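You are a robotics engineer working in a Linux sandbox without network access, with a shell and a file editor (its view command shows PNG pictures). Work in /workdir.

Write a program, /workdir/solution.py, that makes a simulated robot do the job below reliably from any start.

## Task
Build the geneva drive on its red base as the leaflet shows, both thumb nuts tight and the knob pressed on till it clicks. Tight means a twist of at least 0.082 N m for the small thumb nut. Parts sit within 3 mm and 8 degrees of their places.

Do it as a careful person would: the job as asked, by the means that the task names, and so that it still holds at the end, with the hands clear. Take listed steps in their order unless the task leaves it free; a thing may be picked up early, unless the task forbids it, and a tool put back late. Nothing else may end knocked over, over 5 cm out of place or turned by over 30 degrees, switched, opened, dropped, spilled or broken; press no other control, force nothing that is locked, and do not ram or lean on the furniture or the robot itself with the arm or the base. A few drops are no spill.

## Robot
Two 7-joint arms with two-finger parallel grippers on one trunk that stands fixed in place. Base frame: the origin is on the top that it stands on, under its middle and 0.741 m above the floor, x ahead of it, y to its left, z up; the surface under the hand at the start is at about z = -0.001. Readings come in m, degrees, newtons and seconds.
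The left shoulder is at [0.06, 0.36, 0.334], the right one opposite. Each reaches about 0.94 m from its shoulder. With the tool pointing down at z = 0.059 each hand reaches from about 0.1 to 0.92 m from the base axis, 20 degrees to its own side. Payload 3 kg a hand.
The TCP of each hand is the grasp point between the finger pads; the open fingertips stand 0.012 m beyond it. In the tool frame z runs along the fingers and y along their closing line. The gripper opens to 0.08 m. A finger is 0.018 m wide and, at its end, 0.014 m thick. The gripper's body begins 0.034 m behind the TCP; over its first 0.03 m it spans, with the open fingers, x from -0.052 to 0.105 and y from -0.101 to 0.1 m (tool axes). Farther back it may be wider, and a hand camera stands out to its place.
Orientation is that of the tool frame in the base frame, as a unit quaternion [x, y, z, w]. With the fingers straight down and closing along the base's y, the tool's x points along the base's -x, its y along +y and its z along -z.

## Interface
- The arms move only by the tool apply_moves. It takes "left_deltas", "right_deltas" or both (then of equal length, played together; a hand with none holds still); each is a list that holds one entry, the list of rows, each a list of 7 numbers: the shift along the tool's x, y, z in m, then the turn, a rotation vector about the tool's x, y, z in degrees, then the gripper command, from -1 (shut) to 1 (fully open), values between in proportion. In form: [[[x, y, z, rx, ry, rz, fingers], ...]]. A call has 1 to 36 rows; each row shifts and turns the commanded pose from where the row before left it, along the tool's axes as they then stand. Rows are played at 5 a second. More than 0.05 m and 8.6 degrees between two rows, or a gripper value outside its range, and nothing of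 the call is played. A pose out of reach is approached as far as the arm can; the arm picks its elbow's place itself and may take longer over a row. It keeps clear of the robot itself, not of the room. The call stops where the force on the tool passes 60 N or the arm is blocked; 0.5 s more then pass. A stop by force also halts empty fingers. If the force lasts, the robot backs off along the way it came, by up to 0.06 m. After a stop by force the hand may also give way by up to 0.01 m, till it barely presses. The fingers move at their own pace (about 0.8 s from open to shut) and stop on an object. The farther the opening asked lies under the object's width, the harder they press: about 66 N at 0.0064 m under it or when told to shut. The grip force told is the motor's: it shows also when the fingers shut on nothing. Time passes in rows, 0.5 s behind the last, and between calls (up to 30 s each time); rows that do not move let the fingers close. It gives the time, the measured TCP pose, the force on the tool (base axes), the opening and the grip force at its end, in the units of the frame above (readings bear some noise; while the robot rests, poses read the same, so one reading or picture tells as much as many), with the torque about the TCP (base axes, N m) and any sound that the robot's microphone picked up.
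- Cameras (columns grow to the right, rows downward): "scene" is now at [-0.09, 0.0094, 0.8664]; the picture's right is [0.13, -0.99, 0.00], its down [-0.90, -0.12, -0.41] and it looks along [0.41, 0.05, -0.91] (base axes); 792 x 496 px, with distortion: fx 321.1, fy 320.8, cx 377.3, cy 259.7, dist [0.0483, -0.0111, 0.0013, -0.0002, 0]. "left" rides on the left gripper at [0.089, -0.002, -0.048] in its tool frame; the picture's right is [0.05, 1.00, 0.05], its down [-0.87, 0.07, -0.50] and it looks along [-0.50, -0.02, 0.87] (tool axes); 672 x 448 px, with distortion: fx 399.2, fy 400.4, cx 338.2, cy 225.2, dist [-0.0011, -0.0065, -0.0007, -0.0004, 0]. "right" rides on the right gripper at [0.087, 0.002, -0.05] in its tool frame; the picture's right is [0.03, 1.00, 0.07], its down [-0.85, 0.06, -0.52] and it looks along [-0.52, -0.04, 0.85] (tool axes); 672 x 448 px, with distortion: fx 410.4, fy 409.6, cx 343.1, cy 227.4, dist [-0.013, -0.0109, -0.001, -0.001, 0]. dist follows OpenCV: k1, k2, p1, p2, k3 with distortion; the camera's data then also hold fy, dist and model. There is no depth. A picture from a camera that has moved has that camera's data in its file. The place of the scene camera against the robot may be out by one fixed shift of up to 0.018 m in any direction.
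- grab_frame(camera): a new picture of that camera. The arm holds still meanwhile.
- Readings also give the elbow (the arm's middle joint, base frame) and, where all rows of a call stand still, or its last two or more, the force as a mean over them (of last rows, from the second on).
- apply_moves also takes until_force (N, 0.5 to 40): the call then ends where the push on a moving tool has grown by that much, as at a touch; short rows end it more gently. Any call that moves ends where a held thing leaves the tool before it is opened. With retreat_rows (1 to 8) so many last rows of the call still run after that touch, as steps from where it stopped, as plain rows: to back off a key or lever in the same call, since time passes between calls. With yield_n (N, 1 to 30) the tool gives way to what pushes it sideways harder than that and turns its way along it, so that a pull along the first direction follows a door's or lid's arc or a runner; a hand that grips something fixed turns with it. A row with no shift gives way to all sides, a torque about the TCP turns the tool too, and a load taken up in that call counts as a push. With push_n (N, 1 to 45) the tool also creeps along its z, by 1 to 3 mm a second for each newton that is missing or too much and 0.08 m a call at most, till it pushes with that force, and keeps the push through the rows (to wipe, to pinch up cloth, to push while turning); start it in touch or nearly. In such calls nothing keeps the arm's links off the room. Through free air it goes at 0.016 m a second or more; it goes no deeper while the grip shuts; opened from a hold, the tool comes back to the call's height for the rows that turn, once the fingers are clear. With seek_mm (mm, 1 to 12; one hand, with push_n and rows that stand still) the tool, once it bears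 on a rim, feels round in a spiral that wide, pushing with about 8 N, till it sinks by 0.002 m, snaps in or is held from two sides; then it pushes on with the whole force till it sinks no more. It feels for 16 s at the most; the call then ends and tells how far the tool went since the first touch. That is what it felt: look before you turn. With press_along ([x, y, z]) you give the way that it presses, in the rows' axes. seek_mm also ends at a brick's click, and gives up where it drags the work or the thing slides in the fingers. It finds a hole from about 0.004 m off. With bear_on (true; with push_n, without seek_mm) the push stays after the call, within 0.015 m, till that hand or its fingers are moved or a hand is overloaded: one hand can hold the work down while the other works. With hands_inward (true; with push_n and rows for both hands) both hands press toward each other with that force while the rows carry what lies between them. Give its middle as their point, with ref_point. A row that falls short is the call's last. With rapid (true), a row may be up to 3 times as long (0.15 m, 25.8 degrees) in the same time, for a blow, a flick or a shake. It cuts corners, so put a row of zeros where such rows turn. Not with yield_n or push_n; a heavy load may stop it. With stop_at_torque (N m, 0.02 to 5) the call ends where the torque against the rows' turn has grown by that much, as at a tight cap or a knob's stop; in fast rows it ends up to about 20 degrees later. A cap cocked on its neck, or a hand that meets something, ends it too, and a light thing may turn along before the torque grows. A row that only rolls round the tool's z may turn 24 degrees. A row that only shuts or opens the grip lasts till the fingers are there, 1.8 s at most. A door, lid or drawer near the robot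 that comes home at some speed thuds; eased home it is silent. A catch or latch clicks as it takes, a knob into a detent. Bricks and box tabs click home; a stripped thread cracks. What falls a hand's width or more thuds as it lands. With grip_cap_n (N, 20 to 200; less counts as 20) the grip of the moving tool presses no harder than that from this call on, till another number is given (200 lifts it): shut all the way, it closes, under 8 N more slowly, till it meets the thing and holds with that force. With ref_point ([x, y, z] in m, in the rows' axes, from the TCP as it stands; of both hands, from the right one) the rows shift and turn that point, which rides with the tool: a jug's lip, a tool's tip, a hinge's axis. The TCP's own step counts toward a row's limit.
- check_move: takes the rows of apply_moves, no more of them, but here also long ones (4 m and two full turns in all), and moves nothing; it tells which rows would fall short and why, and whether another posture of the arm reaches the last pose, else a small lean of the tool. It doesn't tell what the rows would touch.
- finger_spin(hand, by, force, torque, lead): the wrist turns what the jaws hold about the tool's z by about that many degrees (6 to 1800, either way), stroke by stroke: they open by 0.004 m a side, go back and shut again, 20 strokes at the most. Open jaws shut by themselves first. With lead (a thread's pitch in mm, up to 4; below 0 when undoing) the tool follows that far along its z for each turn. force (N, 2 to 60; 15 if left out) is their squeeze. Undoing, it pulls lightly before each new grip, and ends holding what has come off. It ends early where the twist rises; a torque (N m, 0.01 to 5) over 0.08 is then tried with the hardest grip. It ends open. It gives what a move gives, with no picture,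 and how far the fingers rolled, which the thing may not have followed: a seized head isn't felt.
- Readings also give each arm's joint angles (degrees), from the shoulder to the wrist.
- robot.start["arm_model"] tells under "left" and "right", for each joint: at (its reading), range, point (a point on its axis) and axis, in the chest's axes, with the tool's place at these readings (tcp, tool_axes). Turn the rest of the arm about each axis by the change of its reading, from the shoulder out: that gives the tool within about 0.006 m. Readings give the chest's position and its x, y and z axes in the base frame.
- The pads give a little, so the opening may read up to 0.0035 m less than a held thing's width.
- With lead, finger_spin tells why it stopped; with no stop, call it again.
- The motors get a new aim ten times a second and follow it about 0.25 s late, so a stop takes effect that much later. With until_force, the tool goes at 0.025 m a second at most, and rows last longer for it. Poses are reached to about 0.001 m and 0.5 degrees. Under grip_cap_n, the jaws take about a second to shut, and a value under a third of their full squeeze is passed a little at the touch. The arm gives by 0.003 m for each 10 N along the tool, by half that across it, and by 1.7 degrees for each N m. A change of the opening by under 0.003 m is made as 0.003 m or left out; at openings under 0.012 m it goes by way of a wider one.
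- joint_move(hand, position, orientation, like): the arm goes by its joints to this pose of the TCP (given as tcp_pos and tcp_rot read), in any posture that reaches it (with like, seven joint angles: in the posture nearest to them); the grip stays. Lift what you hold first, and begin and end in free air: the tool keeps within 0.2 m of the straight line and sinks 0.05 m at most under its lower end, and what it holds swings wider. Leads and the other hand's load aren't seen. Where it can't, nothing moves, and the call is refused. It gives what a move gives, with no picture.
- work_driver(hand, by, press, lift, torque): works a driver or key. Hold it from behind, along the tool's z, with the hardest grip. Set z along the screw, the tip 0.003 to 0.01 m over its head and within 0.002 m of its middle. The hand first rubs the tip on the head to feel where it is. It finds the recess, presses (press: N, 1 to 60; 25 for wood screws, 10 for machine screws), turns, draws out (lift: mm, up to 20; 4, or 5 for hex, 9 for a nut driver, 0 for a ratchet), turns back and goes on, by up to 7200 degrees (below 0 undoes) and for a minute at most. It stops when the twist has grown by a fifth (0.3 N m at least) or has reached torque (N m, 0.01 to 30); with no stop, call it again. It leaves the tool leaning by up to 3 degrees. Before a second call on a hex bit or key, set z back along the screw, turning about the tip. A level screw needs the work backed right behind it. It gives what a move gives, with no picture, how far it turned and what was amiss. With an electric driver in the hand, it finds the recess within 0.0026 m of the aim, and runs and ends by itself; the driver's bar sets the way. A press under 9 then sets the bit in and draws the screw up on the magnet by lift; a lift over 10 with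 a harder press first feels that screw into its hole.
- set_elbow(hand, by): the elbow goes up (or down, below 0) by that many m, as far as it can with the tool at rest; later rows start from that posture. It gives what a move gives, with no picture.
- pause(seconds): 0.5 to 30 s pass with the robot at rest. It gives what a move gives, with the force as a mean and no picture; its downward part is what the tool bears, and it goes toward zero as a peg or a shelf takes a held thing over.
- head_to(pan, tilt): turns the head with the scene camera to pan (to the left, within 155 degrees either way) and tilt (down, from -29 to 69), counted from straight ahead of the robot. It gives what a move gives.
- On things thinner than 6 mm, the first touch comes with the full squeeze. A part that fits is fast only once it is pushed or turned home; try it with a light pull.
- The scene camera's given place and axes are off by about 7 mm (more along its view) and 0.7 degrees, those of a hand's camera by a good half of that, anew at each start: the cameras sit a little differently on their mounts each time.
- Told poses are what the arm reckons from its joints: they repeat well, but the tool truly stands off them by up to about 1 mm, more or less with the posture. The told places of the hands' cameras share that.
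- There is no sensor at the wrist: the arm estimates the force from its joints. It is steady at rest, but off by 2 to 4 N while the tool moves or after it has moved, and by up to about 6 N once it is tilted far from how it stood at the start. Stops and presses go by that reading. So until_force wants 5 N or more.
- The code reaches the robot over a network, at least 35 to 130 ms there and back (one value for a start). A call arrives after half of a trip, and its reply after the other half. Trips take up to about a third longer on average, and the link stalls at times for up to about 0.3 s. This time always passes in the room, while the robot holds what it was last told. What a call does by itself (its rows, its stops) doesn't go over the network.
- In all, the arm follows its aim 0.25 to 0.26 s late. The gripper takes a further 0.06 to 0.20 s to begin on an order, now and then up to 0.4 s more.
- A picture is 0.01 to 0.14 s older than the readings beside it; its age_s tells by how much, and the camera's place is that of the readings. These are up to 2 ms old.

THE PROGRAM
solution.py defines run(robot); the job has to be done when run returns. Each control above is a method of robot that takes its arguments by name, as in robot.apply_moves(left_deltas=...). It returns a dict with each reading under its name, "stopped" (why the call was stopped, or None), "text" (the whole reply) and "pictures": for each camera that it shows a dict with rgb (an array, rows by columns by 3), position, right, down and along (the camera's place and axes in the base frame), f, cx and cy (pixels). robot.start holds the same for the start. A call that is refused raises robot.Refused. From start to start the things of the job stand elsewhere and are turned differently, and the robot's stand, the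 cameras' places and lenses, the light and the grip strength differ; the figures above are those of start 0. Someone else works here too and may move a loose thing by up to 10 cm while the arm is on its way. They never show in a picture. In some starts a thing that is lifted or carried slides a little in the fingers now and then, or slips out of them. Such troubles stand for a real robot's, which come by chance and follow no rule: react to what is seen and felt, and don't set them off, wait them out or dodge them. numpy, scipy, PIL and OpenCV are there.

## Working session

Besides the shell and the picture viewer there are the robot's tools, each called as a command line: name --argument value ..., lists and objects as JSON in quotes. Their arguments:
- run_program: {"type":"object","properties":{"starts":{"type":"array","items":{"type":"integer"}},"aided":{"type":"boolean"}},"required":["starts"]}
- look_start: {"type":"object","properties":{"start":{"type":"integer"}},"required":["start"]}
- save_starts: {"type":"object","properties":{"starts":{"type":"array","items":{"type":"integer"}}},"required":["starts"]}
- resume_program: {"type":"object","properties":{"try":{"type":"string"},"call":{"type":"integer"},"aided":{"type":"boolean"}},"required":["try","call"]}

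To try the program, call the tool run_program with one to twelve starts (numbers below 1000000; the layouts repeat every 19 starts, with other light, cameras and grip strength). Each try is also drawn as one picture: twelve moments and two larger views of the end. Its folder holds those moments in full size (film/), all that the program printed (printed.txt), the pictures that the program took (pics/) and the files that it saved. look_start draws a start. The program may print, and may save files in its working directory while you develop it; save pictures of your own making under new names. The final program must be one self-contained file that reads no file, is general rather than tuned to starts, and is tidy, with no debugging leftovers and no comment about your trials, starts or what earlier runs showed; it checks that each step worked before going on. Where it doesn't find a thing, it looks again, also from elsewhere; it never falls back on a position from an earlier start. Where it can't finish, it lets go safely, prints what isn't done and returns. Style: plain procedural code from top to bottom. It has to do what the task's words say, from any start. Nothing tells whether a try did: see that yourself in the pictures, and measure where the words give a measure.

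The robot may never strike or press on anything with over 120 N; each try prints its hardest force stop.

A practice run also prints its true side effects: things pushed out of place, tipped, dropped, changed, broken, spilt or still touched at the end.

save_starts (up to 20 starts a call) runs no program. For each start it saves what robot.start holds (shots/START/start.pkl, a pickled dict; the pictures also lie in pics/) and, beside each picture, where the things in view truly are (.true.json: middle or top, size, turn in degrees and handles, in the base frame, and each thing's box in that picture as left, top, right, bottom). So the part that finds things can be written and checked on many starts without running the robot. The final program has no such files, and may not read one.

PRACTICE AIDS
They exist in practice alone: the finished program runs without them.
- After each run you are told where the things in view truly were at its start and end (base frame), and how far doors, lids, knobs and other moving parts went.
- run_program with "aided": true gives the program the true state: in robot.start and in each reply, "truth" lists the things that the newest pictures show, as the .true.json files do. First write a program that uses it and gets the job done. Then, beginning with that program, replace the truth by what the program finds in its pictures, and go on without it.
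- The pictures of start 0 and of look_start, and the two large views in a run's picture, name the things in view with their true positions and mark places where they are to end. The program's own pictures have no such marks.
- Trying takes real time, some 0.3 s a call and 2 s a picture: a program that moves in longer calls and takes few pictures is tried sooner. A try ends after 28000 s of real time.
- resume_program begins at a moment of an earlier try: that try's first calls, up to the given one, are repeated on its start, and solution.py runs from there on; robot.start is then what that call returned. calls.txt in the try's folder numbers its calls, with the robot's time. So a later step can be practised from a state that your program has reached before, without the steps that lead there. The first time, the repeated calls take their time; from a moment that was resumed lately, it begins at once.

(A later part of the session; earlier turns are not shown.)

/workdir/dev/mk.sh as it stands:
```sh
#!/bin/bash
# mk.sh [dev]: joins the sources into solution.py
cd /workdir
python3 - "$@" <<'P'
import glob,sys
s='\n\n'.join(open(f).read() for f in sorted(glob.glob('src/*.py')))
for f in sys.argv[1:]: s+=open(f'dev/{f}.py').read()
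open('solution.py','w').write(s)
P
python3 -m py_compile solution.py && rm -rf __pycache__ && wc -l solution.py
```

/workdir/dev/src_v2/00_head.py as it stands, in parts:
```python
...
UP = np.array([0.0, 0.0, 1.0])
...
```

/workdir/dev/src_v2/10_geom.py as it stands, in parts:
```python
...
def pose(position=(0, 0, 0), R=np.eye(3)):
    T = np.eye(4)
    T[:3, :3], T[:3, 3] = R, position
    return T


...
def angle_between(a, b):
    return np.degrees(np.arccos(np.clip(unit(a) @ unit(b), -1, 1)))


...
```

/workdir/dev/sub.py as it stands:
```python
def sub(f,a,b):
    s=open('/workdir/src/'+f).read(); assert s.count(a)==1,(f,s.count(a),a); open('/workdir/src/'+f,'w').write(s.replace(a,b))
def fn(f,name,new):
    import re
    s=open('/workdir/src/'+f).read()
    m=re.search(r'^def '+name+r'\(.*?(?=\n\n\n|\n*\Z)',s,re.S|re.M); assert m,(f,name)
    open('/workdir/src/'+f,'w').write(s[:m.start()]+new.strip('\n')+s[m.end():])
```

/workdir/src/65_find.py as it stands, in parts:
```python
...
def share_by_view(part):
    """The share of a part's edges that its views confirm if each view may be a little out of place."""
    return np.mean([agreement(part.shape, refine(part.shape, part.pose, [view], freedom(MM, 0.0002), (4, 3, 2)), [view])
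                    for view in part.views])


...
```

```bash
cd /workdir && cat src/60_calib.py src/62_model.py src/65_find.py; cat dev/rec.py
```

```text
# ---------------------------------------------------------------- measuring the base and the hands' cameras

def base_in(view):
    """Rough pose and scale of the base from its red outline, or None."""
    grid = level_grid(*[np.arange(c - 0.24, c + 0.24, 0.002) for c in world.base[:2, 3]], world.table + 0.014)
    pixels = project(view, grid)
    hue = sample(hue_of(view.tone), pixels)
    shown = in_picture(view, pixels) & (room_gap(grid) > 0)
    hue -= np.median(hue[shown], 0)
    red = patches(ndimage.binary_opening(shown & (hue[..., 0] > 0.2) & (hue[..., 0] > hue[..., 1]), iterations=3), 2500)
    if not red:
        return None
    T = rectangle_pose(grid[red[0]])
    return T, np.clip(np.ptp(carried(inverse(T), grid[red[0]]), axis=0).sum() / 0.318, 0.88, 1.12)


def find_base(hand, scale=None):
    """Looks for the base round its last known place and notes where it is. Gives that view and the scale."""
    outward = heading(world.base[:3, 3] - SHOULDER[hand])
    for distance, yaws in ((0.3, [-80, 80]), (0.38, [-40, 0, 40]), (0.33, [-120, -60, 60, 120])):
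        view = view_of(world.base[:3, 3], distance, (25, 10, 0), [hand], outward + np.array(yaws))
        rough = base_in(view) if view else None
        if rough:
            shape = make_shapes(scale or rough[1])['base']
            fits = [refine(shape, rough[0] @ spin(yaw), [view], freedom(0.01, 0.001 if scale else 0.01, swing=6),
                           (12, 8, 5, 3, 2)) for yaw in (0, 180)]
            if scale:
                T = max(fits, key=lambda T: T[:3, 0] @ world.base[:3, 0])
            else:
                T = max(fits, key=lambda T: agreement(shape, T, [view]))
            if agreement(shape, T, [view]) > 0.25:
                world.base = T
                return view, scale or rough[1]
    raise Trouble('the base is not found')


def base_views(hand, first):
    """Views of the base from several sides."""
    outward = heading(world.base[:3, 3] - SHOULDER[hand])
    side = np.sign(wrapped(heading(-first.tool[:3, 0]) - outward))
    views = [view_of(carried(world.base, [0, 0, 0.02]), 0.19, (tilt, 10), [hand], outward + side * (yaw + np.array([0, 15])))
             for yaw, tilt in ((70, -10), (0, 35), (-10, 0), (-95, 0))]
    return [first] + [view for view in views if view]


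def colour_cast(views):
    """A hand camera's colour cast, from the bare table round the base."""
    grid = level_grid(*[np.arange(c - 0.15, c + 0.15, 0.01) for c in world.base[:2, 3]], world.table)
    bare = (room_gap(grid) > 0.01) & (pedestal_gap(grid) > 0.07)
    for T, half in [(world.base, (0.115, 0.075))] + [(board, (0.13, 0.13)) for board in world.boards]:
        bare &= (np.abs(carried(inverse(T), grid)[..., :2]) > half).any(-1)
    hues = [sample(hue_of(view.tone), project(view, grid))[bare & in_picture(view, project(view, grid))] for view in views]
    return np.median(np.concatenate(hues), 0) - world.wood


def measure_base():
    """Finds the base, the table's height, the size of all parts and the true places of both hand cameras together."""
    views = []
    for hand in HANDS:
        first, scale = find_base(hand)
        views += base_views(hand, first)
    start, shape = world.base, make_shapes(scale)['base']

    # The numbers: height and scale, then for each hand the base's x, y and turn and the camera's shift and turn.
    def place(numbers, view):
        own = numbers[2:].reshape(2, 9)[HANDS.index(view.hand)]
        view.pose = view.told @ nudge(own[3:])
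        T = shifted(start, [*own[:2], numbers[0]]) @ spin(np.degrees(own[2]))
        return [(shape, T @ np.diag([1 + numbers[1]] * 3 + [1]))]

    spreads = [0.01, 0.03] + 2 * ([0.01, 0.01, 0.1] + [0.004] * 3 + [0.008] * 3)
    numbers = adjust(views, place, spreads, (24, 24, 24, 16, 16, 12, 8, 6, 4, 3, 2, 2))
    good = [view.hand for view in views if agreement(*place(numbers, view)[0], [view]) > 0.35]
    if min(good.count(hand) for hand in HANDS) < 3 or len(good) < len(views) - 2:
        raise Trouble('the views of the base do not agree')
    each = numbers[2:].reshape(2, 9)
    x, y, yaw = each[:, :3].mean(0)
    world.mount_error = {hand: nudge(own[3:]) for hand, own in zip(HANDS, each)}
    world.scale = scale * (1 + numbers[1])
    world.shapes = make_shapes(world.scale)
    world.base = shifted(start, [x, y, numbers[0]]) @ spin(np.degrees(yaw))
    world.table = world.base[2, 3]
    world.grey = {hand: colour_cast([view for view in views if view.hand == hand]) for hand in HANDS}
# ---------------------------------------------------------------- the model as far as it is built

# The leaflet's steps in their order: the part, its seat on the base (mm), its turn there, the height at which
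# it first meets what it goes on, and whether it goes round with the drive arm.
STEPS = [SimpleNamespace(kind=kind, seat=np.array(seat), yaw=yaw, entry=entry, driven=driven)
         for kind, seat, yaw, entry, driven in (
             ('short collar', (-POST_X, 0, 14), 0, TALL_POST, False),
             ('tall collar', (POST_X, 0, 14), 0, SHORT_POST, False),
             ('drive arm', (-POST_X, 0, 26), 90, TALL_POST, True),
             ('drive pin', (-POST_X, 48, 27), 0, 36, True),
             ('lock cam', (-POST_X, 0, 36), 90, TALL_POST, True),
             ('star wheel', (POST_X, 0, 37), 0, SHORT_POST, False),
             ('crank', (-POST_X, 0, 58), 90, TALL_POST, True),
             ('nut', (-POST_X, 0, 68.5), 0, TALL_POST, False),
             ('nut', (POST_X, 0, 57.5), 0, SHORT_POST, False),
             ('knob', (-POST_X, -42, 68), 0, 78, True))]
HOSTS = {'drive pin': STEPS[2], 'knob': STEPS[6]}


def sized(millimetres):
    """Metres, at this start's size of the parts."""
    return np.asarray(millimetres) * world.scale * MM


def seat_of(step, base, drive):
    """Pose of a step's part on a base whose drive arm is turned by so much from its place."""
    axle = pose(sized([-POST_X, 0, 0]))
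    return base @ axle @ spin(drive * step.driven) @ inverse(axle) @ pose(sized(step.seat), turn(2, step.yaw))


def model_things(base, drive):
    """Shape and pose of the base and of all that is mounted on it."""
    return [(world.shapes['base'], base)] + [(world.shapes[step.kind], seat_of(step, base, drive)) for step in world.built]


def fixed_things():
    return model_things(world.base, world.drive) + [(world.shapes['board'], board) for board in world.boards]


def sight_model(view, in_front=()):
    """Notes where the base and its drive arm stand now, and gives the base's pose just as this view shows it."""
    start, drive = world.base, world.drive

    def place(numbers, _):
        view.others = model_things(start @ nudge(numbers), drive + np.degrees(numbers[6])) + list(in_front)
        return view.others[:1 + len(world.built)]

    for slide, swing, reaches in ((0.0015, 1, (8, 6, 4, 3, 2, 2)), (0.006, 4, (30, 24, 16, 12, 8, 6, 4, 3, 2, 2))):
        numbers = adjust([view], place, np.r_[freedom(slide, 0.0006, 0.15, swing), 0.06 * swing], reaches)
        confirmed, expected = sum(support(shape, T, view) for shape, T in place(numbers, view))
        if confirmed > 0.3 * expected + 30:
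            seen = start @ nudge(numbers)
            world.base = pose([*seen[:2, 3], world.table], turn(2, heading(seen[:, 0])))
            world.drive = drive + np.degrees(numbers[6])
            return seen
    world.base_lost = True
    raise Trouble('the model is not where it was')
# ---------------------------------------------------------------- finding the loose parts

# Colours as red over green and green over blue, counted from grey.
HUES = {'green': (-0.17, 0.07), 'red': (0.63, 0.08), 'copper': (0.49, 0.42), 'brass': (0.17, 0.66),
        'blue': (-0.25, -0.4), 'plain': (0.0, -0.03)}
# Each kind's colour, the least area that it shows (mm2), the tilts at which it can rest and its symmetry.
LOOKS = {'star wheel': ('plain', 1200, (0,), 90), 'lock cam': ('brass', 1200, (0,), 360),
         'drive arm': ('plain', 500, (0,), 360), 'crank': ('blue', 400, (0,), 360),
         'short collar': ('copper', 100, (0, 90), 0), 'tall collar': ('copper', 100, (0, 90), 0),
         'nut': ('plain', 150, (0, 45, 90, 180), 0), 'knob': ('plain', 120, (0, 88), 0),
         'drive pin': ('plain', 30, (0, 90), 0)}
BLACK = ('drive arm', 'knob')
ALIKE = (('short collar', 'tall collar'), ('nut', 'knob', 'drive pin'))


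def covered(view, shape, T, margin):
    """Mask of the pixels that a thing takes up, with a margin round it."""
    points = carried(T, np.concatenate([shape.skin, shape.core[::2]]))
    radii = (margin + shape.spacing) * view.K[0, 0] / np.maximum(length(points - view.pose[:3, 3]), 0.05)
    mask = np.zeros(view.rgb.shape[:2], np.uint8)
    for (u, v), radius in zip(project(view, points), radii):
        cv2.circle(mask, (round(u), round(v)), round(radius), 1, -1)
    return mask > 0


def in_sight(view, points):
    """Which points are in the picture and not behind the fingers, the leaflet or the robot."""
    rays = np.linspace(points, view.pose[:3, 3], 8, endpoint=False)
    return (in_picture(view, project(view, points)) & ~behind_fingers(view, points)
            & (np.minimum(room_gap(rays), pedestal_gap(rays)) > 0).all(0))


def footing_gap(points):
    """How far points lie beside the plates that the robot stands on."""
    beside = np.abs(np.stack([points[..., 0], np.abs(points[..., 1])], -1) - [0.02, 0.36]) - [0.14, 0.1]
    return np.minimum(beside.max(-1), length(points[..., :2]) - 0.085)


def coloured(view, colour):
    """Mask of the pixels over the open table that are nearest to this colour. Only the base counts as red."""
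    names = list(HUES)
    if not hasattr(view, 'colours'):
        height, width = view.rgb.shape[:2]
        pixels = np.mgrid[2:width:4, 2:height:4].T
        points = on_level(view, pixels, world.table + 0.004)
        shown = in_sight(view, points) & (footing_gap(points) > 0.006) & (points[:, 0] > -0.05)
        shown = (shown & (length(points - view.pose[:3, 3]) < 0.5)).reshape(pixels.shape[:2])
        balance = np.exp(-np.cumsum(np.r_[0, -world.grey[view.hand]]))
        hue = hue_of(np.log(cv2.GaussianBlur(view.rgb, (0, 0), 1.2) * np.float32(balance / balance[1]) + 6))
        nearest = np.argmin([length(hue - np.float32(known)) for known in [*HUES.values(), world.wood]], 0)
        on_base = covered(view, world.shapes['base'], world.base, 0.003)
        nearest[(nearest == names.index('red')) & ~on_base] = names.index('copper')
        view.colours = np.int8(np.where(np.kron(shown, np.ones((4, 4)))[:height, :width], nearest, -1))
    return view.colours == names.index(colour)


def fit_board(rough, views):
    """The pose of a board from its green patch and its edges, or None."""
    grid = level_grid(*[np.arange(c - 0.24, c + 0.24, 0.004) for c in rough[:2, 3]], world.table + 0.012)
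    green = np.any([in_picture(view, project(view, grid)) & sample(np.uint8(coloured(view, 'green')), project(view, grid))
                    for view in views], 0)
    for patch in patches(ndimage.binary_opening(green, iterations=3), 1000)[:1]:
        shape = world.shapes['board']
        fits = [refine(shape, rectangle_pose(grid[patch]) @ spin(yaw), views, freedom(0.01, swing=6), (16, 8, 4, 2))
                for yaw in (0, 90)]
        T = max(fits, key=lambda T: agreement(shape, T, views))
        if agreement(shape, T, views) > 0.3:
            return T
    return None


def slabs():
    """The boards and the base's plate, each as its pose and its half length, half width and thickness."""
    return [(board, sized([110, 100, 12])) for board in world.boards] + [(world.base, sized([100, 60, 14]))]


def slab_gaps(points):
    """How far points lie beside each slab; negative over it."""
    return np.array([(np.abs(carried(inverse(T), points)[..., :2]) - size[:2]).max(-1) for T, size in slabs()])


def floors_near(point, reach):
    """The heights of the slabs and of the table, where they lie within reach of a point."""
    gaps = slab_gaps(point)
    floors = [world.table + size[2] for (_, size), gap in zip(slabs(), gaps) if gap < reach]
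    return floors + [world.table] if gaps.min() >= -reach else floors


def line_maps(view):
    """For eight directions of the normal, how clearly a line runs by each pixel."""
    if not hasattr(view, 'lines'):
        du, dv = slopes_of(view)
        faint = 3 * view.grain + 0.025 * view.brightness
        power = [((du * np.float32(np.cos(a)) + dv * np.float32(np.sin(a))) ** 2).sum(2) for a in np.arange(8) * np.pi / 8]
        view.lines = np.stack([cv2.dilate(power[i] / (power[i] + faint ** 2 + 4 * power[i - 4]), None) for i in range(8)])
    return view.lines


def resting(shape, R, view, pixel, floor):
    """Pose of a shape with these axes that lies on a floor with its middle at a pixel."""
    height = -((shape.corners - shape.middle) @ R[2]).min()
    return pose(on_level(view, pixel, floor + height)[0], R) @ pose(-shape.middle)


def rest_turns(kind, point):
    """The ways in which a part can lie near a point. Flat parts may lean over a slab's edge."""
    _, _, tilts, symmetry = LOOKS[kind]
    turns = [turn(2, yaw) @ turn(0, tilt) for tilt in tilts
             for yaw in (range(0, 360, 20) if tilt % 180 else range(0, max(symmetry, 1), 10))]
    if symmetry and abs(slab_gaps(point).min()) < 0.03:
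        outward = turn(2, heading(slab_gaps(point + np.eye(3) * MM).min(0) - slab_gaps(point).min()))
        turns += [outward @ turn(1, lean) @ outward.T @ R for lean in (15, 30) for R in turns]
    return turns


def guesses(kind, view, spots, count):
    """The likeliest axes of a part, each with the one of these pixels at which it has its middle."""
    shape, lines, mask = world.shapes[kind], line_maps(view), coloured(view, LOOKS[kind][0])
    middle, last = spots.mean(0), np.array(mask.shape[::-1]) - 1
    point = on_level(view, middle, world.table + 0.02)[0]
    found = []
    for R in rest_turns(kind, point):
        T = resting(shape, R, view, middle, np.mean(floors_near(point, 0.01)))
        index = seen_edges(shape, T, view, shape.sharp.sum() // 150 + 1)
        rim, normals, spans = drawn_edges(shape, T, view, index)
        bins = np.rint(heading(normals.T) / 22.5).astype(int) % 8
        core = project(view, carried(T, shape.core[::len(shape.core) // 25 + 1]))
        (u, v), (cu, cv) = (np.clip(np.rint(pixels - middle).astype(int)[:, None] + spots, 0, last).T
                            for pixels in (rim, core))
        score = lines[bins, v, u] @ spans / spans.sum() + 0.3 * mask[cv, cu].mean(1)
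        found.append((score.max(), R, spots[score.argmax()]))
    found.sort(key=lambda guess: -guess[0])
    return [(R, spot) for score, R, spot in found[:count] if score > max(0.55, found[0][0] - 0.12)]


def noted(kind, T, weight=np.inf):
    """A loose part at T, with the weight of the evidence for it."""
    shape = world.shapes[kind]
    return SimpleNamespace(kind=kind, shape=shape, pose=T, middle=carried(T, shape.middle), weight=weight)


def as_part(kind, T, views):
    """A part at T with its views and the share of its edges that they confirm."""
    confirmed, expected = sum(support(world.shapes[kind], T, view) for view in views)
    part = noted(kind, T, confirmed - 0.25 * expected)
    part.views, part.share = views, confirmed / (expected + 10)
    return part


def refitted(part, T, spreads, reaches):
    return as_part(part.kind, refine(part.shape, T, part.views, spreads, reaches), part.views)


def share_by_view(part):
    """The share of a part's edges that its views confirm if each view may be a little out of place."""
    return np.mean([agreement(part.shape, refine(part.shape, part.pose, [view], freedom(MM, 0.0002), (4, 3, 2)), [view])
                    for view in part.views])


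def settled(part):
    """The part laid flat on the table or board, if that fits its views about as well."""
    tilt = angle_between(part.pose[:3, 2], UP)
    excess = tilt - min(LOOKS[part.kind][2], key=lambda rest: abs(rest - tilt))
    R = nudge(np.r_[0, 0, 0, unit(np.cross(part.pose[:3, 2], UP)) * np.radians(excess)])[:3, :3] @ part.pose[:3, :3]
    T = pose(part.middle, R) @ pose(-part.shape.middle)
    rise = min(np.array(floors_near(part.middle, 0.01)) - carried(T, part.shape.corners)[:, 2].min(), key=abs)
    flat = refitted(part, shifted(T, rise * (abs(rise) < 0.0045) * UP), freedom(0.002, 0.0002, swing=5), (4, 3, 2))
    return flat if abs(excess) < 9 and share_by_view(flat) > 0.85 * share_by_view(part) else part


def identify(kinds, view, spots, views, count=4):
    """The part that best explains the views, with its middle at one of these pixels of one of them; or None."""
    tried = []
    for kind in kinds:
        shape = world.shapes[kind]
        for R, spot in guesses(kind, view, spots, count):
            point = on_level(view, spot, world.table + 0.02)
            seeing = [other for other in views if other is view or in_sight(other, point)[0]]
            for floor in floors_near(point[0], 0.015):
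                T = refine(shape, resting(shape, R, view, spot, floor), seeing, freedom(0.004, 0.004, 10, 10), (7, 4, 2))
                tried.append(as_part(kind, T, seeing))
    tried.sort(key=lambda part: -part.weight)
    tried += [refitted(part, part.pose, freedom(0.004, 0.004, 20, 20), (12, 8, 6, 4, 3, 2, 2)) for part in tried[:3]]
    return max(tried, key=lambda part: part.weight, default=None)


def stands_out(part, view):
    """The share of bare floor round a part, or 0 if it is too dark or too light for its kind."""
    body = covered(view, part.shape, part.pose, 0.001)
    ring = covered(view, part.shape, part.pose, 0.008) & ~body & (view.colours >= 0)
    wood, green = view.colours == len(HUES), coloured(view, 'green')
    if not (body.any() and ring.any() and (wood | green).any()):
        return 0.0
    light = view.tone[body, 1] - np.median((view.tone[..., 1] - 0.45 * wood)[wood | green])
    if np.median(light) > 0.35 if part.kind in BLACK else np.percentile(light, 95) < -0.1:
        return 0.0
    return (wood | green | coloured(view, 'red'))[ring].mean()


def find_parts(views, known):
    """All loose parts in the views, apart from those that are known."""
    found = []
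    for colour in ('blue', 'brass', 'copper', 'plain'):
        masks = [ndimage.binary_opening(coloured(view, colour), iterations=2) for view in views]
        explained = [(world.shapes['posts'], world.base)] + model_things(world.base, world.drive)[1:]
        explained += [(part.shape, part.pose) for part in [*known, *found]]
        for _ in range(30):
            for mask, view in zip(masks, views):
                for shape, T in explained:
                    mask &= ~covered(view, shape, T, 0.002)
            explained = []
            blobs = [(patch.sum() * ((view.pose[2, 3] - world.table) / view.K[0, 0] / MM) ** 2, patch, mask, view)
                     for mask, view in zip(masks, views) for patch in patches(mask, 20)[:1]]
            area, patch, mask, view = max(blobs, key=lambda blob: blob[0], default=(0, None, None, None))
            fitting = [kind for kind in LOOKS if LOOKS[kind][0] == colour and LOOKS[kind][1] < area]
            if not fitting:
                break
            around = ndimage.binary_fill_holes(ndimage.binary_dilation(patch, iterations=8))
            part = identify(fitting, view, np.argwhere(around[::2, ::2])[:, ::-1] * 2, views) if area < 12000 else None
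            if part and part.share > 0.3:
                part.weight *= stands_out(part, view) ** 2
                found.append(part)
                explained = [(part.shape, part.pose)]
            if not explained or not (patch & covered(view, *explained[0], 0.002)).any():
                mask &= ~patch
    return [part for part in found if part.weight > 10]


def survey(middle):
    """Looks over the table round a place and renews what is known of the parts and of a board there."""
    middle = np.r_[middle[:2], world.table]
    views = [view_of(middle + [0.06 * x, 0.06 * y, 0], 0.28, (25, 10, 40, -5)) for x, y in ((1, 1), (1, -1), (-1, -1), (-1, 1))]
    views = [view for view in views if view]
    if not views:
        return
    for i, board in enumerate(world.boards):
        if length(board[:3, 3] - middle) < 0.05:
            fitted = fit_board(board, views)
            world.boards[i] = board if fitted is None else fitted
    for view in views:
        view.others = fixed_things()
    world.loose = [part for part in world.loose if length(part.middle - middle) > 0.15]
    world.loose += [noted(part.kind, part.pose, part.weight) for part in find_parts(views, world.loose)]


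def close_look(part):
    """What two close views show at the place of a part, or None."""
    top = view_of(part.middle, 0.17, (30, 15, 45, 0))
    side = top and view_of(part.middle, 0.15, (0, 15, -15, 30, 45), unlike=top)
    if not side:
        return None
    top.others = side.others = fixed_things()
    spots = (project(top, part.middle) + np.mgrid[-20:21:2, -20:21:2].T.reshape(-1, 2)).astype(int)
    seen = identify(next((kinds for kinds in ALIKE if part.kind in kinds), [part.kind]), top, spots, [top, side], 6)
    seen = seen and settled(seen)
    if seen and share_by_view(seen) > 0.3 and stands_out(seen, top) > 0.3:
        return noted(seen.kind, seen.pose, seen.weight)
    return None


def places_to_search():
    """The boards and the base, then the rest of the table."""
    table = level_grid([0.2, 0.42, 0.64], np.arange(-0.55, 0.56, 0.22), world.table).reshape(-1, 3)
    table = table[(room_gap(table) > 0.05) & (pedestal_gap(table) > 0)]
    return [T[:3, 3] for T, _ in slabs()] + sorted(table, key=lambda place: length(place - world.base[:3, 3]))


def forget(part):
    world.loose = [other for other in world.loose if other is not part]


def locate(kind):
    """A loose part of this kind, with its pose measured from close by; None if there is none on the whole table."""
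    places, empty = places_to_search(), []
    for _ in range(40):
        known = [part for part in world.loose
                 if part.kind == kind and sum(length(part.middle - spot) < 0.01 for spot in empty) < 2]
        if world.last_seen is not None:
            survey(world.last_seen)
            world.last_seen = None
        elif known:
            part = max(known, key=lambda part: part.weight)
            seen = close_look(part)
            forget(part)
            world.loose += [seen] if seen else []
            if seen and seen.kind == kind:
                return seen
            empty.append(part.middle)
            world.last_seen = None if seen else part.middle
        elif places:
            survey(places.pop(0))
    return None


# ---- development only
import pickle, time, traceback, sys, builtins
np.set_printoptions(precision=2, suppress=True, linewidth=200)
LOG = []
TRUE = {'crank': 'blue crank', 'nut': 'small thumb nut', 'knob': 'crank knob', 'base': 'model base'}
DBG = open('debug.txt', 'w')
NCALL = [0]
def dbg(*a):
    builtins.print(f"[{NCALL[0]} t{world.reading['time']:.0f} v{len(LOG)-1}]", *a, file=DBG, flush=True)
def print(*a):
    dbg('PRINT', *a)
    if not str(a[0]).endswith('is in place.'): builtins.print(*a)
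def state():
    d = {k: v for k, v in vars(world).items() if k not in ('robot', 'reading', 'shapes', 'loose', 'held', 'built', 'random')}
    d['loose'] = [(p.kind, p.pose, p.weight) for p in world.loose]
    d['held'] = world.held and {k: v for k, v in vars(world.held).items() if k != 'shape'}
    d['built'] = len(world.built)
    d['reading'] = {k: v for k, v in world.reading.items() if k not in ('pictures', 'truth')}
    return pickle.loads(pickle.dumps(d))
def wrap(name):
    def deco(after):
        inner = globals()[name]
        globals()[name] = lambda *a, **k: after(inner, *a, **k)
    return deco
def mm(D): return f'{D[:3, 3] * 1000} {np.degrees(rotation_vector(D[:3, :3]))}'
@wrap('look')
def _(f, hand):
    robot = world.robot; got = []
    world.robot = SimpleNamespace(grab_frame=lambda **k: (got.append(robot.grab_frame(**k)), got[0])[1])
    try: v = f(hand)
    finally: world.robot = robot
    NCALL[0] += 1; v.truth = got[0].get('truth')
    stack = [fr.name for fr in traceback.extract_stack() if fr.name not in ('_', '<lambda>', '<listcomp>')]
    LOG.append(dict(tag='/'.join(stack[-3:]), call=NCALL[0], hand=hand, told=v.told, K=v.K, dist=v.dist, gap=v.gap, tool=v.tool, world=state(), truth=v.truth))
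    return v
@wrap('command')
def _(f, name, **kw):
    NCALL[0] += 1
    try:
        r = f(name, **kw)
    except Trouble as t:
        if name == 'joint_move' and not isinstance(t, Slipped): dbg('REFUSED', kw['hand'], joints_of(kw['hand']).tolist(), np.round(kw['like'], 1).tolist(), joints_of(other_hand(kw['hand'])).tolist(), arm_gaps(kw['hand'], np.array([kw['like']]), joints_of(other_hand(kw['hand'])), False).T * 1000)
        else: dbg('EXC', name, t, world.reading['stopped'], world.reading.get('heard'))
        raise
    h = kw.get('hand') or ('left' if 'left_deltas' in kw else 'right')
    if 'out of reach' in r['text']: dbg('    SHORT', [l for l in r['text'].split('\n') if 'out of reach' in l][0][-130:], joints_of(h).tolist())
    if name == 'joint_move' and length(link_frames(h, joints_of(h))[3][0] - link_frames(h, kw['like'])[3][0]) > 0.025: dbg('    SWIVEL', h, joints_of(h).tolist(), np.round(kw['like']).tolist())
    if r['stopped'] or r.get('heard') or name == 'finger_spin' or 'push_n' in kw:
        dbg('   ', name, {k: v for k, v in kw.items() if k in ('push_n', 'seek_mm', 'until_force')}, tool_of(h)[:3, 3] * 1000, 'F', r[h + '_contact_force'], str(r['stopped']).replace('the force on the tool changed by as much as was asked; the commanded pose is now the measured one', 'touch')[:90], r.get('heard') or '', r.get('fingers rolled') or '')
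    return r
@wrap('measure_base')
def _(f):
    f(); dbg('base', world.base[:3, 3] * 1000, round(heading(world.base[:, 0]), 1), 'scale', round(world.scale, 4), world.grey)
@wrap('survey')
def _(f, m):
    f(m); dbg('survey', m, [(p.kind, (p.middle * 1000).round().tolist(), round(min(p.weight, 9999))) for p in world.loose if length(p.middle - m) < 0.3])
@wrap('close_look')
def _(f, p):
    s = f(p)
    dbg('close', p.kind, s and (s.kind, s.middle * 1000, 'lean', round(angle_between(s.pose[:3, 2], UP)), 'share', round(float(s.share), 2), round(float(share_by_view(s)), 2), len(s.views)))
    return s
@wrap('take')
def _(f, part, pick):
    G = inverse(pick.pose)
    dbg('take', part.kind, pick.hand, 'tilt', round(np.degrees(np.arctan2(G[2, 0], -G[2, 2]))), 'w', round(pick.width * 1000, 1), 'cost', round(pick.cost, 1), pick.posture.round())
    f(part, pick); dbg('   taken gap', gap_of(pick.hand) * 1000)
@wrap('agreement')
def _(f, *a):
    r = f(*a)
    name = sys._getframe(2).f_code.co_name
    if name in ('take', 'shows_seated'):
        l = sys._getframe(2).f_locals
        dbg('   ', name, 'share', round(r, 2), (l['T'] - (l['part'].pose if name == 'take' else l['seat']))[:3, 3] * 1000)
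    if name == 'sight_held': SH.append(round(float(r), 2))
    return r
SH = []
@wrap('sight_held')
def _(f, v):
    H = world.held.pose; r = f(v); P = pose(0.006 * UP)
    dbg('    held', SH[-2:], mm(inverse(P) @ world.held.pose @ inverse(H) @ P), 'gap', round(v.gap * 1000, 1)); return r
@wrap('sight_model')
def _(f, v, *a):
    B = world.base; r = f(v, *a)
    c, e = sum(support(s, T, v) for s, T in model_things(r, world.drive))
    dbg('    model', round(c / e, 2), round(c), mm(inverse(B) @ r), 'drive', round(world.drive, 1)); return r
@wrap('lower')
def _(f, goal, seat):
    dbg('    lower to', tool_for(seat)[:3, 3] * 1000)
    r = f(goal, seat); dbg('    lowered', r, (tool_of(world.held.hand) - tool_for(seat))[:3, 3] * 1000); return r
@wrap('screw_on')
def _(f, goal, seat):
    dbg('    screw to', tool_for(seat)[:3, 3] * 1000); f(goal, seat)
@wrap('set_down')
def _(f, p):
    dbg('set_down', p.goal.pose[:3, 3], round(angle_between(p.goal.pose[:3, 2], UP))); f(p)
@wrap('run')
def _(f, robot):
    try:
        f(robot)
    except Exception:
        traceback.print_exc(file=sys.stdout); traceback.print_exc(file=DBG)
    dbg('END cpu', time.process_time(), 'MB', __import__('resource').getrusage(0).ru_maxrss // 1024, [l for l in world.reading['text'].split('\n') if 'hardest' in l])
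    pickle.dump(LOG, open('log.pkl', 'wb'))
```

```bash
cd /workdir && dev/mk.sh rec; free -m; nproc; df -h /workdir | tail -1
```

```text
1936 solution.py
               total        used        free      shared  buff/cache   available
Mem:            3983         364        2852          13         992        3619
Swap:              0           0           0
2
/dev/vda        252G  4.3G   77G   6% /
```

```bash
cd /workdir && python3 - <<'P'
exec(open('dev/sub.py').read())
s=open('dev/rec.py').read()
s=s.replace("round(angle_between(s.pose[:3, 2], UP)), 'share', round(float(s.share), 2), round(float(share_by_view(s)), 2), len(s.views)))","round(angle_between(s.pose[:3, 2], UP)), 'weight', round(s.weight)))")
open('dev/rec.py','w').write(s)
P
grep -n "dbg('close'" dev/rec.py; dev/mk.sh rec
```

```text
62:    dbg('close', p.kind, s and (s.kind, s.middle * 1000, 'lean', round(angle_between(s.pose[:3, 2], UP)), 'weight', round(s.weight)))
1936 solution.py
```

run_program --starts '[86,87,88,89,90,92,93]' --aided true

```text
start 86: the program ran to its end; ended at 868 s after 370 calls; force stops 0; side effects: none; picture: runs/022_start86/film.png
truly, at the start (base frame, m): model base middle [0.245, -0.003, 0.033], turned 173.0 degrees; short collar middle [0.374, 0.224, 0.013], turned -85.0 degrees; tall collar middle [0.209, 0.229, 0.019], turned -80.0 degrees; drive arm middle [0.234, 0.416, 0.022], turned -58.0 degrees; drive pin middle [0.272, 0.166, 0.008], turned -156.0 degrees; lock cam middle [0.318, 0.294, 0.018], turned 66.0 degrees; star wheel middle [0.223, -0.17, 0.017], turned -20.0 degrees; blue crank middle [0.193, -0.282, 0.013], turned -103.0 degrees; small thumb nut middle [0.388, -0.155, 0.016], turned 58.0 degrees; small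 thumb nut middle [0.331, -0.295, 0.016], turned 72.0 degrees; crank knob middle [0.254, -0.275, 0.016], turned -163.0 degrees; geneva drive leaflet middle [0.563, 0.009, 0.128], turned -89.0 degrees; star board middle [0.309, -0.245, 0.002], turned -88.0 degrees; cam board middle [0.313, 0.296, 0.002], turned -90.0 degrees
truly, at the end (base frame, m): model base middle [0.244, 0.005, 0.033], turned 172.0 degrees; drive arm middle [0.275, -0.011, 0.04], turned -98.0 degrees; drive pin middle [0.27, -0.045, 0.035], turned -164.0 degrees; lock cam middle [0.278, 0.006, 0.041], turned -98.0 degrees; star wheel middle [0.212, 0.01, 0.041], turned -98.0 degrees; blue crank middle [0.279, 0.02, 0.061], turned -97.0 degrees; small thumb nut middle [0.212, 0.01, 0.06], turned 173.0 degrees; small thumb nut middle [0.277, 0.001, 0.07], turned -154.0 degrees; crank knob middle [0.282, 0.042, 0.075], turned 57.0 degrees
The geneva drive is built.

start 87: the program ran to its end; ended at 787 s after 340 calls; force stops 0; side effects: none; picture: runs/022_start87/film.png
truly, at the start (base frame, m): model base middle [0.24, 0.114, 0.035], turned 169.0 degrees; short collar middle [0.441, 0.394, 0.014], turned 154.0 degrees; tall collar middle [0.295, -0.188, 0.019], turned 107.0 degrees; drive arm middle [0.433, 0.449, 0.028], turned 169.0 degrees; drive pin middle [0.243, 0.346, 0.008], turned 153.0 degrees; lock cam middle [0.328, -0.114, 0.019], turned -153.0 degrees; star wheel middle [0.305, 0.434, 0.018], turned -158.0 degrees; blue crank middle [0.4, 0.317, 0.018], turned 159.0 degrees; small thumb nut middle [0.151, -0.242, 0.016], turned 55.0 degrees; small thumb nut middle [0.224, -0.051, 0.016], turned 125.0 degrees; crank knob middle [0.261,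 -0.075, 0.017], turned 69.0 degrees; geneva drive leaflet middle [0.545, 0.036, 0.128], turned -110.0 degrees; star board middle [0.362, 0.366, 0.001], turned -89.0 degrees; cam board middle [0.222, -0.146, 0.001], turned -91.0 degrees
truly, at the end (base frame, m): model base middle [0.244, 0.112, 0.035], turned 167.0 degrees; tall collar middle [0.209, 0.12, 0.021], turned 52.0 degrees; drive arm middle [0.275, 0.091, 0.042], turned -102.0 degrees; drive pin middle [0.267, 0.056, 0.037], turned 87.0 degrees; lock cam middle [0.279, 0.11, 0.043], turned -103.0 degrees; star wheel middle [0.21, 0.12, 0.044], turned 77.0 degrees; blue crank middle [0.283, 0.125, 0.065], turned -103.0 degrees; small thumb nut middle [0.278, 0.105, 0.075], turned -154.0 degrees; small thumb nut middle [0.21, 0.12, 0.063], turned -5.0 degrees; crank knob middle [0.288, 0.147, 0.08], turned 71.0 degrees
The geneva drive is built.

start 88: the program ran to its end; ended at 861 s after 322 calls; force stops 0; side effects: none; picture: runs/022_start88/film.png
truly, at the start (base frame, m): model base middle [0.344, -0.047, 0.032], turned 19.0 degrees; short collar middle [0.467, -0.361, 0.01], turned 151.0 degrees; tall collar middle [0.447, 0.143, 0.015], turned 56.0 degrees; drive arm middle [0.212, 0.198, 0.025], turned -87.0 degrees; drive pin middle [0.426, 0.281, 0.017], turned 86.0 degrees; lock cam middle [0.331, 0.184, 0.015], turned -91.0 degrees; star wheel middle [0.311, -0.306, 0.014], turned -46.0 degrees; blue crank middle [0.373, -0.38, 0.014], turned -26.0 degrees; small thumb nut middle [0.405, -0.425, 0.012], turned -168.0 degrees; small thumb nut middle [0.27, 0.201, 0.012], turned 54.0 degrees; crank knob middle [0.324, -0.401, 0.013], turned -87.0 degrees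; geneva drive leaflet middle [0.607, 0.016, 0.123], turned -81.0 degrees; star board middle [0.391, -0.328, -0.003], turned -94.0 degrees; cam board middle [0.327, 0.222, -0.003], turned -88.0 degrees
truly, at the end (base frame, m): model base middle [0.344, -0.049, 0.032], turned 19.0 degrees; drive arm middle [0.305, -0.047, 0.04], turned 109.0 degrees; drive pin middle [0.293, -0.011, 0.034], turned 46.0 degrees; lock cam middle [0.312, -0.066, 0.041], turned 110.0 degrees; star wheel middle [0.379, -0.037, 0.041], turned 18.0 degrees; blue crank middle [0.317, -0.081, 0.063], turned 110.0 degrees; small thumb nut middle [0.31, -0.06, 0.073], turned -90.0 degrees; small thumb nut middle [0.379, -0.037, 0.061], turned 75.0 degrees; crank knob middle [0.325, -0.103, 0.078], turned 56.0 degrees
The geneva drive is built.

start 89: the program ran to its end; ended at 820 s after 370 calls; force stops 0; side effects: none; picture: runs/022_start89/film.png
truly, at the start (base frame, m): model base middle [0.297, -0.087, 0.041], turned -146.0 degrees; short collar middle [0.298, -0.358, 0.019], turned -106.0 degrees; tall collar middle [0.233, 0.292, 0.024], turned 41.0 degrees; drive arm middle [0.327, 0.117, 0.034], turned 51.0 degrees; drive pin middle [0.358, 0.339, 0.013], turned -42.0 degrees; lock cam middle [0.333, 0.264, 0.024], turned 51.0 degrees; star wheel middle [0.257, -0.275, 0.023], turned 138.0 degrees; blue crank middle [0.344, -0.312, 0.023], turned -166.0 degrees; small thumb nut middle [0.257, 0.156, 0.021], turned 96.0 degrees; small thumb nut middle [0.412, -0.2, 0.021], turned -102.0 degrees; crank knob middle [0.425, -0.289, 0.022], turned 32.0 degrees; geneva drive leaflet middle [0.609, -0.017, 0.132], turned -89.0 degrees; cam board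 middle [0.328, 0.212, 0.006], turned -86.0 degrees; star board middle [0.339, -0.29, 0.006], turned -76.0 degrees
truly, at the end (base frame, m): model base middle [0.297, -0.086, 0.041], turned -146.0 degrees; tall collar middle [0.266, -0.107, 0.027], turned 107.0 degrees; drive arm middle [0.335, -0.078, 0.049], turned -57.0 degrees; drive pin middle [0.356, -0.109, 0.043], turned -74.0 degrees; lock cam middle [0.324, -0.061, 0.05], turned -57.0 degrees; star wheel middle [0.266, -0.107, 0.05], turned 124.0 degrees; blue crank middle [0.316, -0.048, 0.072], turned -57.0 degrees; small thumb nut middle [0.327, -0.066, 0.083], turned -102.0 degrees; small thumb nut middle [0.266, -0.107, 0.071], turned 147.0 degrees; crank knob middle [0.302, -0.027, 0.088], turned 84.0 degrees
the star wheel slipped out of the fingers
The geneva drive is built.

start 90: the program ran to its end; ended at 904 s after 540 calls; force stops 0; side effects: none; picture: runs/022_start90/film.png
truly, at the start (base frame, m): model base middle [0.282, -0.105, 0.029], turned -77.0 degrees; short collar middle [0.246, 0.154, 0.009], turned -40.0 degrees; tall collar middle [0.213, 0.197, 0.015], turned -3.0 degrees; drive arm middle [0.201, 0.284, 0.02], turned -109.0 degrees; drive pin middle [0.159, 0.085, 0.009], turned -14.0 degrees; lock cam middle [0.254, 0.101, 0.014], turned -9.0 degrees; star wheel middle [0.288, -0.307, 0.013], turned -97.0 degrees; blue crank middle [0.468, -0.363, 0.013], turned -7.0 degrees; small thumb nut middle [0.329, -0.446, 0.012], turned 145.0 degrees; small thumb nut middle [0.346, -0.246, 0.012], turned 102.0 degrees; crank knob middle [0.312, -0.393, 0.012], turned 54.0 degrees; geneva drive leaflet middle [0.563, -0.035, 0.125], turned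 -85.0 degrees; star board middle [0.348, -0.336, -0.002], turned -62.0 degrees
truly, at the end (base frame, m): model base middle [0.282, -0.105, 0.029], turned -77.0 degrees; short collar middle [0.246, 0.154, 0.009], turned -40.0 degrees; tall collar middle [0.213, 0.197, 0.015], turned -3.0 degrees; drive arm middle [0.201, 0.284, 0.02], turned -109.0 degrees; drive pin middle [0.159, 0.085, 0.009], turned -14.0 degrees; lock cam middle [0.254, 0.101, 0.014], turned -9.0 degrees; star wheel middle [0.288, -0.307, 0.013], turned -97.0 degrees; blue crank middle [0.468, -0.363, 0.013], turned -7.0 degrees; small thumb nut middle [0.329, -0.446, 0.012], turned 145.0 degrees; small thumb nut middle [0.346, -0.246, 0.012], turned 102.0 degrees; crank knob middle [0.312, -0.393, 0.012], turned 54.0 degrees
no hand can take the short collar as it lies
no hand can take the short collar as it lies
no hand can take the short collar as it lies
no hand can take the short collar as it lies
no hand can take the short collar as it lies
no hand can take the short collar as it lies
no hand can take the short collar as it lies
no hand can take the short collar as it lies
no hand can take the short collar as it lies
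no hand can take the short collar as it lies
Stopped: the short collar could not be mounted. Not mounted: short collar, tall collar, drive arm, drive pin, lock cam, star wheel, crank, nut, nut, knob

start 92: the program ran to its end; ended at 198 s after 143 calls; force stops 0; side effects: none; picture: runs/022_start92/film.png
truly, at the start (base frame, m): model base middle [0.29, 0.026, 0.029], turned 158.0 degrees; short collar middle [0.482, 0.17, 0.009], turned -132.0 degrees; tall collar middle [0.396, 0.208, 0.014], turned -35.0 degrees; drive arm middle [0.311, 0.218, 0.022], turned 149.0 degrees; drive pin middle [0.432, 0.382, 0.003], turned -9.0 degrees; lock cam middle [0.518, 0.257, 0.014], turned -164.0 degrees; star wheel middle [0.264, -0.166, 0.013], turned -69.0 degrees; blue crank middle [0.424, -0.172, 0.009], turned -124.0 degrees; small thumb nut middle [0.395, -0.238, 0.011], turned -150.0 degrees; small thumb nut middle [0.376, -0.317, 0.011], turned 147.0 degrees; crank knob middle [0.322, -0.271, 0.012], turned -63.0 degrees; geneva drive leaflet middle [0.605, -0.024, 0.123], turned -104.0 degrees; star board middle [0.292, -0.25, -0.003], turned -100.0 degrees; cam board middle [0.415, 0.242, -0.003], turned -102.0 degrees
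truly, at the end (base frame, m): model base middle [0.29, 0.026, 0.029], turned 158.0 degrees; short collar middle [0.482, 0.17, 0.009], turned -132.0 degrees; tall collar middle [0.396, 0.208, 0.014], turned -35.0 degrees; drive arm middle [0.311, 0.218, 0.022], turned 149.0 degrees; drive pin middle [0.432, 0.382, 0.003], turned -9.0 degrees; lock cam middle [0.518, 0.257, 0.014], turned -164.0 degrees; star wheel middle [0.264, -0.166, 0.013], turned -69.0 degrees; blue crank middle [0.424, -0.172, 0.009], turned -124.0 degrees; small thumb nut middle [0.395, -0.238, 0.011], turned -150.0 degrees; small thumb nut middle [0.376, -0.317, 0.011], turned 147.0 degrees; crank knob middle [0.322, -0.271, 0.012], turned -63.0 degrees
the views of the base do not agree
the views of the base do not agree
the views of the base do not agree
the views of the base do not agree
Stopped: the work is not found. Not mounted: short collar, tall collar, drive arm, drive pin, lock cam, star wheel, crank, nut, nut, knob

start 93: the program ran to its end; ended at 183 s after 127 calls; force stops 0; side effects: none; picture: runs/022_start93/film.png
truly, at the start (base frame, m): model base middle [0.348, 0.019, 0.03], turned 174.0 degrees; short collar middle [0.372, -0.274, 0.009], turned -120.0 degrees; tall collar middle [0.368, 0.365, 0.015], turned 162.0 degrees; drive arm middle [0.255, 0.304, 0.023], turned -16.0 degrees; drive pin middle [0.363, 0.209, 0.003], turned -156.0 degrees; lock cam middle [0.264, 0.376, 0.014], turned 110.0 degrees; star wheel middle [0.336, -0.151, 0.013], turned -84.0 degrees; blue crank middle [0.411, -0.165, 0.013], turned -74.0 degrees; small thumb nut middle [0.204, -0.269, 0.002], turned 19.0 degrees; small thumb nut middle [0.317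, 0.408, 0.011], turned 10.0 degrees; crank knob middle [0.446, -0.285, 0.012], turned -38.0 degrees; geneva drive leaflet middle [0.62, 0.01, 0.123], turned -94.0 degrees; star board middle [0.348, -0.211, -0.003], turned -98.0 degrees
truly, at the end (base frame, m): model base middle [0.348, 0.019, 0.03], turned 174.0 degrees; short collar middle [0.372, -0.274, 0.009], turned -120.0 degrees; tall collar middle [0.368, 0.365, 0.015], turned 162.0 degrees; drive arm middle [0.255, 0.304, 0.023], turned -16.0 degrees; drive pin middle [0.363, 0.209, 0.003], turned -156.0 degrees; lock cam middle [0.264, 0.376, 0.014], turned 110.0 degrees; star wheel middle [0.336, -0.151, 0.013], turned -84.0 degrees; blue crank middle [0.411, -0.165, 0.013], turned -74.0 degrees; small thumb nut middle [0.204, -0.269, 0.002], turned 19.0 degrees; small thumb nut middle [0.317, 0.408, 0.011], turned 10.0 degrees; crank knob middle [0.446, -0.285, 0.012], turned -38.0 degrees
the views of the base do not agree
the views of the base do not agree
the views of the base do not agree
the views of the base do not agree
Stopped: the work is not found. Not mounted: short collar, tall collar, drive arm, drive pin, lock cam, star wheel, crank, nut, nut, knob
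```

```bash
cd /workdir; cut -c1-260 runs/022_start92/debug.txt | head -30; cut -c1-260 runs/022_start93/debug.txt | head; cut -c1-300 runs/022_start90/debug.txt | head -20; cat dev/load2.py; for s in 86 87 88 89; do grep -E "REFUSED|SHORT|SWIVEL|END|EXC" runs/022_start$s/debug.txt | cut -c1-250; done
```

```text
[33 t46 v10] PRINT the views of the base do not agree
[68 t96 v21] PRINT the views of the base do not agree
[102 t143 v32] PRINT the views of the base do not agree
[136 t191 v43] PRINT the views of the base do not agree
[136 t191 v43] PRINT Stopped: the work is not found. Not mounted: short collar, tall collar, drive arm, drive pin, lock cam, star wheel, crank, nut, nut, knob
[139 t198 v43] END cpu 8.485175759 MB 258 []
[30 t44 v9] PRINT the views of the base do not agree
[60 t88 v19] PRINT the views of the base do not agree
[91 t133 v29] PRINT the views of the base do not agree
[121 t178 v39] PRINT the views of the base do not agree
[121 t178 v39] PRINT Stopped: the work is not found. Not mounted: short collar, tall collar, drive arm, drive pin, lock cam, star wheel, crank, nut, nut, knob
[123 t183 v39] END cpu 7.778447126 MB 256 []
[38 t56 v9] base [ 282.27 -104.85   -8.14] -76.8 scale 0.9551 {'left': array([-0.01,  0.05], dtype=float32), 'right': array([0.04, 0.09], dtype=float32)}
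[46 t64 v13] survey [ 0.36 -0.34 -0.01] [('crank', [467.0, -362.0, 13.0], 493), ('star wheel', [288.0, -306.0, 13.0], 2277), ('nut', [329.0, -446.0, 11.0], 338), ('nut', [346.0, -246.0, 11.0], 294), ('knob', [311.0, -392.0, 14.0], 114)]
[58 t86 v17] survey [ 0.21  0.17 -0.01] [('lock cam', [254.0, 101.0, 13.0], 1064), ('drive arm', [201.0, 284.0, 19.0], 712), ('drive pin', [159.0, 84.0, 7.0], 67), ('drive pin', [455.0, 152.0, -3.0], 28)]
[70 t110 v21] survey [ 0.35 -0.34 -0.01] [('crank', [468.0, -363.0, 13.0], 421), ('star wheel', [287.0, -307.0, 13.0], 1972), ('nut', [329.0, -447.0, 11.0], 465), ('knob', [311.0, -394.0, 12.0], 166), ('nut', [346.0, -247.0, 11.0], 287)]
[82 t133 v25] survey [ 0.2   0.17 -0.01] [('drive pin', [455.0, 152.0, -3.0], 28), ('lock cam', [254.0, 101.0, 14.0], 1181), ('drive arm', [200.0, 284.0, 18.0], 514), ('drive pin', [159.0, 84.0, 9.0], 70)]
[90 t148 v29] survey [ 0.28 -0.1  -0.01] [('star wheel', [287.0, -307.0, 13.0], 1972), ('knob', [311.0, -394.0, 12.0], 166), ('nut', [346.0, -247.0, 11.0], 287), ('lock cam', [254.0, 101.0, 14.0], 1181), ('drive pin', [159.0, 84.0, 9.0], 70), ('short collar', [247.0, 155.0, 7.0], 100)]
[99 t163 v31] close short collar None
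[107 t171 v35] survey [0.25 0.15 0.01] [('drive pin', [455.0, 152.0, -3.0], 28), ('lock cam', [255.0, 101.0, 14.0], 1043), ('short collar', [246.0, 154.0, 9.0], 483), ('tall collar', [214.0, 197.0, 14.0], 558), ('drive arm', [201.0, 284.0, 19.0], 479), ('drive pin', [161.0, 84.0, 9.0], 59)]
[111 t179 v37] close short collar None
[120 t189 v41] survey [0.25 0.15 0.01] [('drive pin', [455.0, 152.0, -3.0], 28), ('lock cam', [254.0, 101.0, 13.0], 1392), ('short collar', [246.0, 154.0, 9.0], 486), ('tall collar', [213.0, 197.0, 14.0], 569), ('drive arm', [201.0, 284.0, 19.0], 661), ('drive pin', [159.0, 84.0, 8.0], 101)]
[130 t204 v45] survey [ 0.2  -0.11 -0.01] [('star wheel', [287.0, -307.0, 13.0], 1972), ('nut', [346.0, -247.0, 11.0], 287), ('lock cam', [254.0, 101.0, 13.0], 1392), ('short collar', [246.0, 154.0, 9.0], 486), ('drive pin', [159.0, 84.0, 8.0], 101), ('tall collar', [244.0, -153.0, -2.0], 24)]
[142 t223 v49] survey [ 0.2   0.11 -0.01] [('drive pin', [455.0, 152.0, -3.0], 28), ('drive arm', [201.0, 284.0, 19.0], 661), ('tall collar', [244.0, -153.0, -2.0], 24), ('lock cam', [254.0, 101.0, 14.0], 1176), ('short collar', [247.0, 154.0, 9.0], 461), ('tall collar', [214.0, 197.0, 14.0], 394), 
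[159 t256 v53] survey [ 0.2  -0.33 -0.01] [('crank', [468.0, -363.0, 13.0], 421), ('nut', [329.0, -447.0, 11.0], 465), ('nut', [346.0, -247.0, 11.0], 287), ('tall collar', [244.0, -153.0, -2.0], 24), ('star wheel', [288.0, -307.0, 13.0], 2089), ('knob', [311.0, -393.0, 13.0], 84)]
[167 t271 v57] survey [ 0.42 -0.33 -0.01] [('tall collar', [244.0, -153.0, -2.0], 24), ('crank', [468.0, -363.0, 13.0], 861), ('short collar', [258.0, -202.0, 3.0], 12), ('star wheel', [288.0, -307.0, 13.0], 1336), ('nut', [329.0, -447.0, 10.0], 247), ('nut', [346.0, -247.0, 11.0], 389), ('knob', [3
[174 t289 v59] close short collar ('short collar', array([ 254.1 , -191.29,   -0.  ]), 'lean', 90, 'weight', 20)
[174 t289 v59] PRINT no hand can take the short collar as it lies
[185 t309 v61] close short collar None
[193 t318 v65] survey [0.25 0.15 0.01] [('drive pin', [455.0, 152.0, -3.0], 28), ('lock cam', [254.0, 101.0, 14.0], 943), ('short collar', [246.0, 154.0, 9.0], 478), ('tall collar', [213.0, 197.0, 14.0], 571), ('drive arm', [201.0, 284.0, 19.0], 477), ('drive pin', [160.0, 85.0, 9.0], 74)]
[197 t326 v67] close short collar None
[206 t335 v71] survey [0.25 0.15 0.01] [('drive pin', [455.0, 152.0, -3.0], 28), ('lock cam', [254.0, 101.0, 14.0], 1412), ('short collar', [246.0, 153.0, 9.0], 507), ('tall collar', [213.0, 197.0, 14.0], 577), ('drive arm', [201.0, 283.0, 20.0], 670), ('drive pin', [160.0, 84.0, 9.0], 113)]
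exec(open('/workdir/dev/load.py').read())
def open_run(n):
    d=sorted(glob.glob(f'/workdir/runs/*_start{n}'))[-1] if '_' not in str(n) else '/workdir/runs/'+n
    L=pickle.load(open(d+'/log.pkl','rb'))
    if L and 'rgb' not in L[0]:
        pics=[p for p in sorted(glob.glob(d+'/pics/*t.png'),key=lambda p:int(p.split('/')[-1].split('_')[0])) if '/000_' not in p]
        assert len(pics)==len(L),(len(pics),len(L))
        for l,p in zip(L,pics): l['path']=p
    return d,L
_SH={}
def restore(l):
    w=dict(l['world']); vars(world).update(w); world.random=np.random.default_rng(0)
    if 'scale' in w:
        if w['scale'] not in _SH: _SH[w['scale']]=make_shapes(w['scale'])
        world.shapes=_SH[w['scale']]
    world.built=STEPS[:w['built']]
    world.loose=[noted(k,T) for k,T,_ in w['loose']]
    world.held=w['held'] and SimpleNamespace(shape=world.shapes[w['held']['kind']],**w['held'])
    return as_view(l)
def as_view(l):
    rgb=(l['rgb'] if 'rgb' in l else cv2.imread(l['path'])[:,:,::-1]).astype(np.float32)
    return SimpleNamespace(told=l['told'],pose=l['told']@world.mount_error[l['hand']],others=[],rgb=rgb,tone=np.log(cv2.GaussianBlur(rgb,(0,0),0.7)+6),K=l['K'],dist=l['dist'],hand=l['hand'],gap=l['gap'],tool=l['tool'])
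def scene_view(path):
    j=json.load(open(path[:-4]+'.json')); j['rgb']=cv2.imread(path)[:,:,::-1]; return make_view(j)
def fake_robot(log):
    def command(name,**kw):
        if name=='joint_move':
            h=kw['hand']; log.append((h,joints_of(h),np.array(kw['like'])))
            world.reading=dict(world.reading); world.reading.update({h+'_joint angles':kw['like'],h+'_tcp_pos':kw['position'],h+'_tcp_rot':kw['orientation'],'stopped':None})
        return world.reading
    globals()['command']=command; globals()['look']=lambda h:None
[240 t369 v54]     SWIVEL left [12.3, -44.2, -10.9, 139.5, 75.6, 42.3, -66.2] [43.0, -53.0, -28.0, 143.0, 51.0, 22.0, -53.0]
[369 t868 v80] END cpu 41.47565523 MB 287 []
[339 t787 v77] END cpu 39.45535266 MB 286 []
[321 t861 v67] END cpu 28.074480676 MB 287 []
[198 t297 v49] EXC apply_moves the star wheel slipped out of the fingers stopped in row 5 (left hand): the held thing left the tool; the commanded pose is now the measured one None
[369 t820 v79] END cpu 41.821480852 MB 287 []
```

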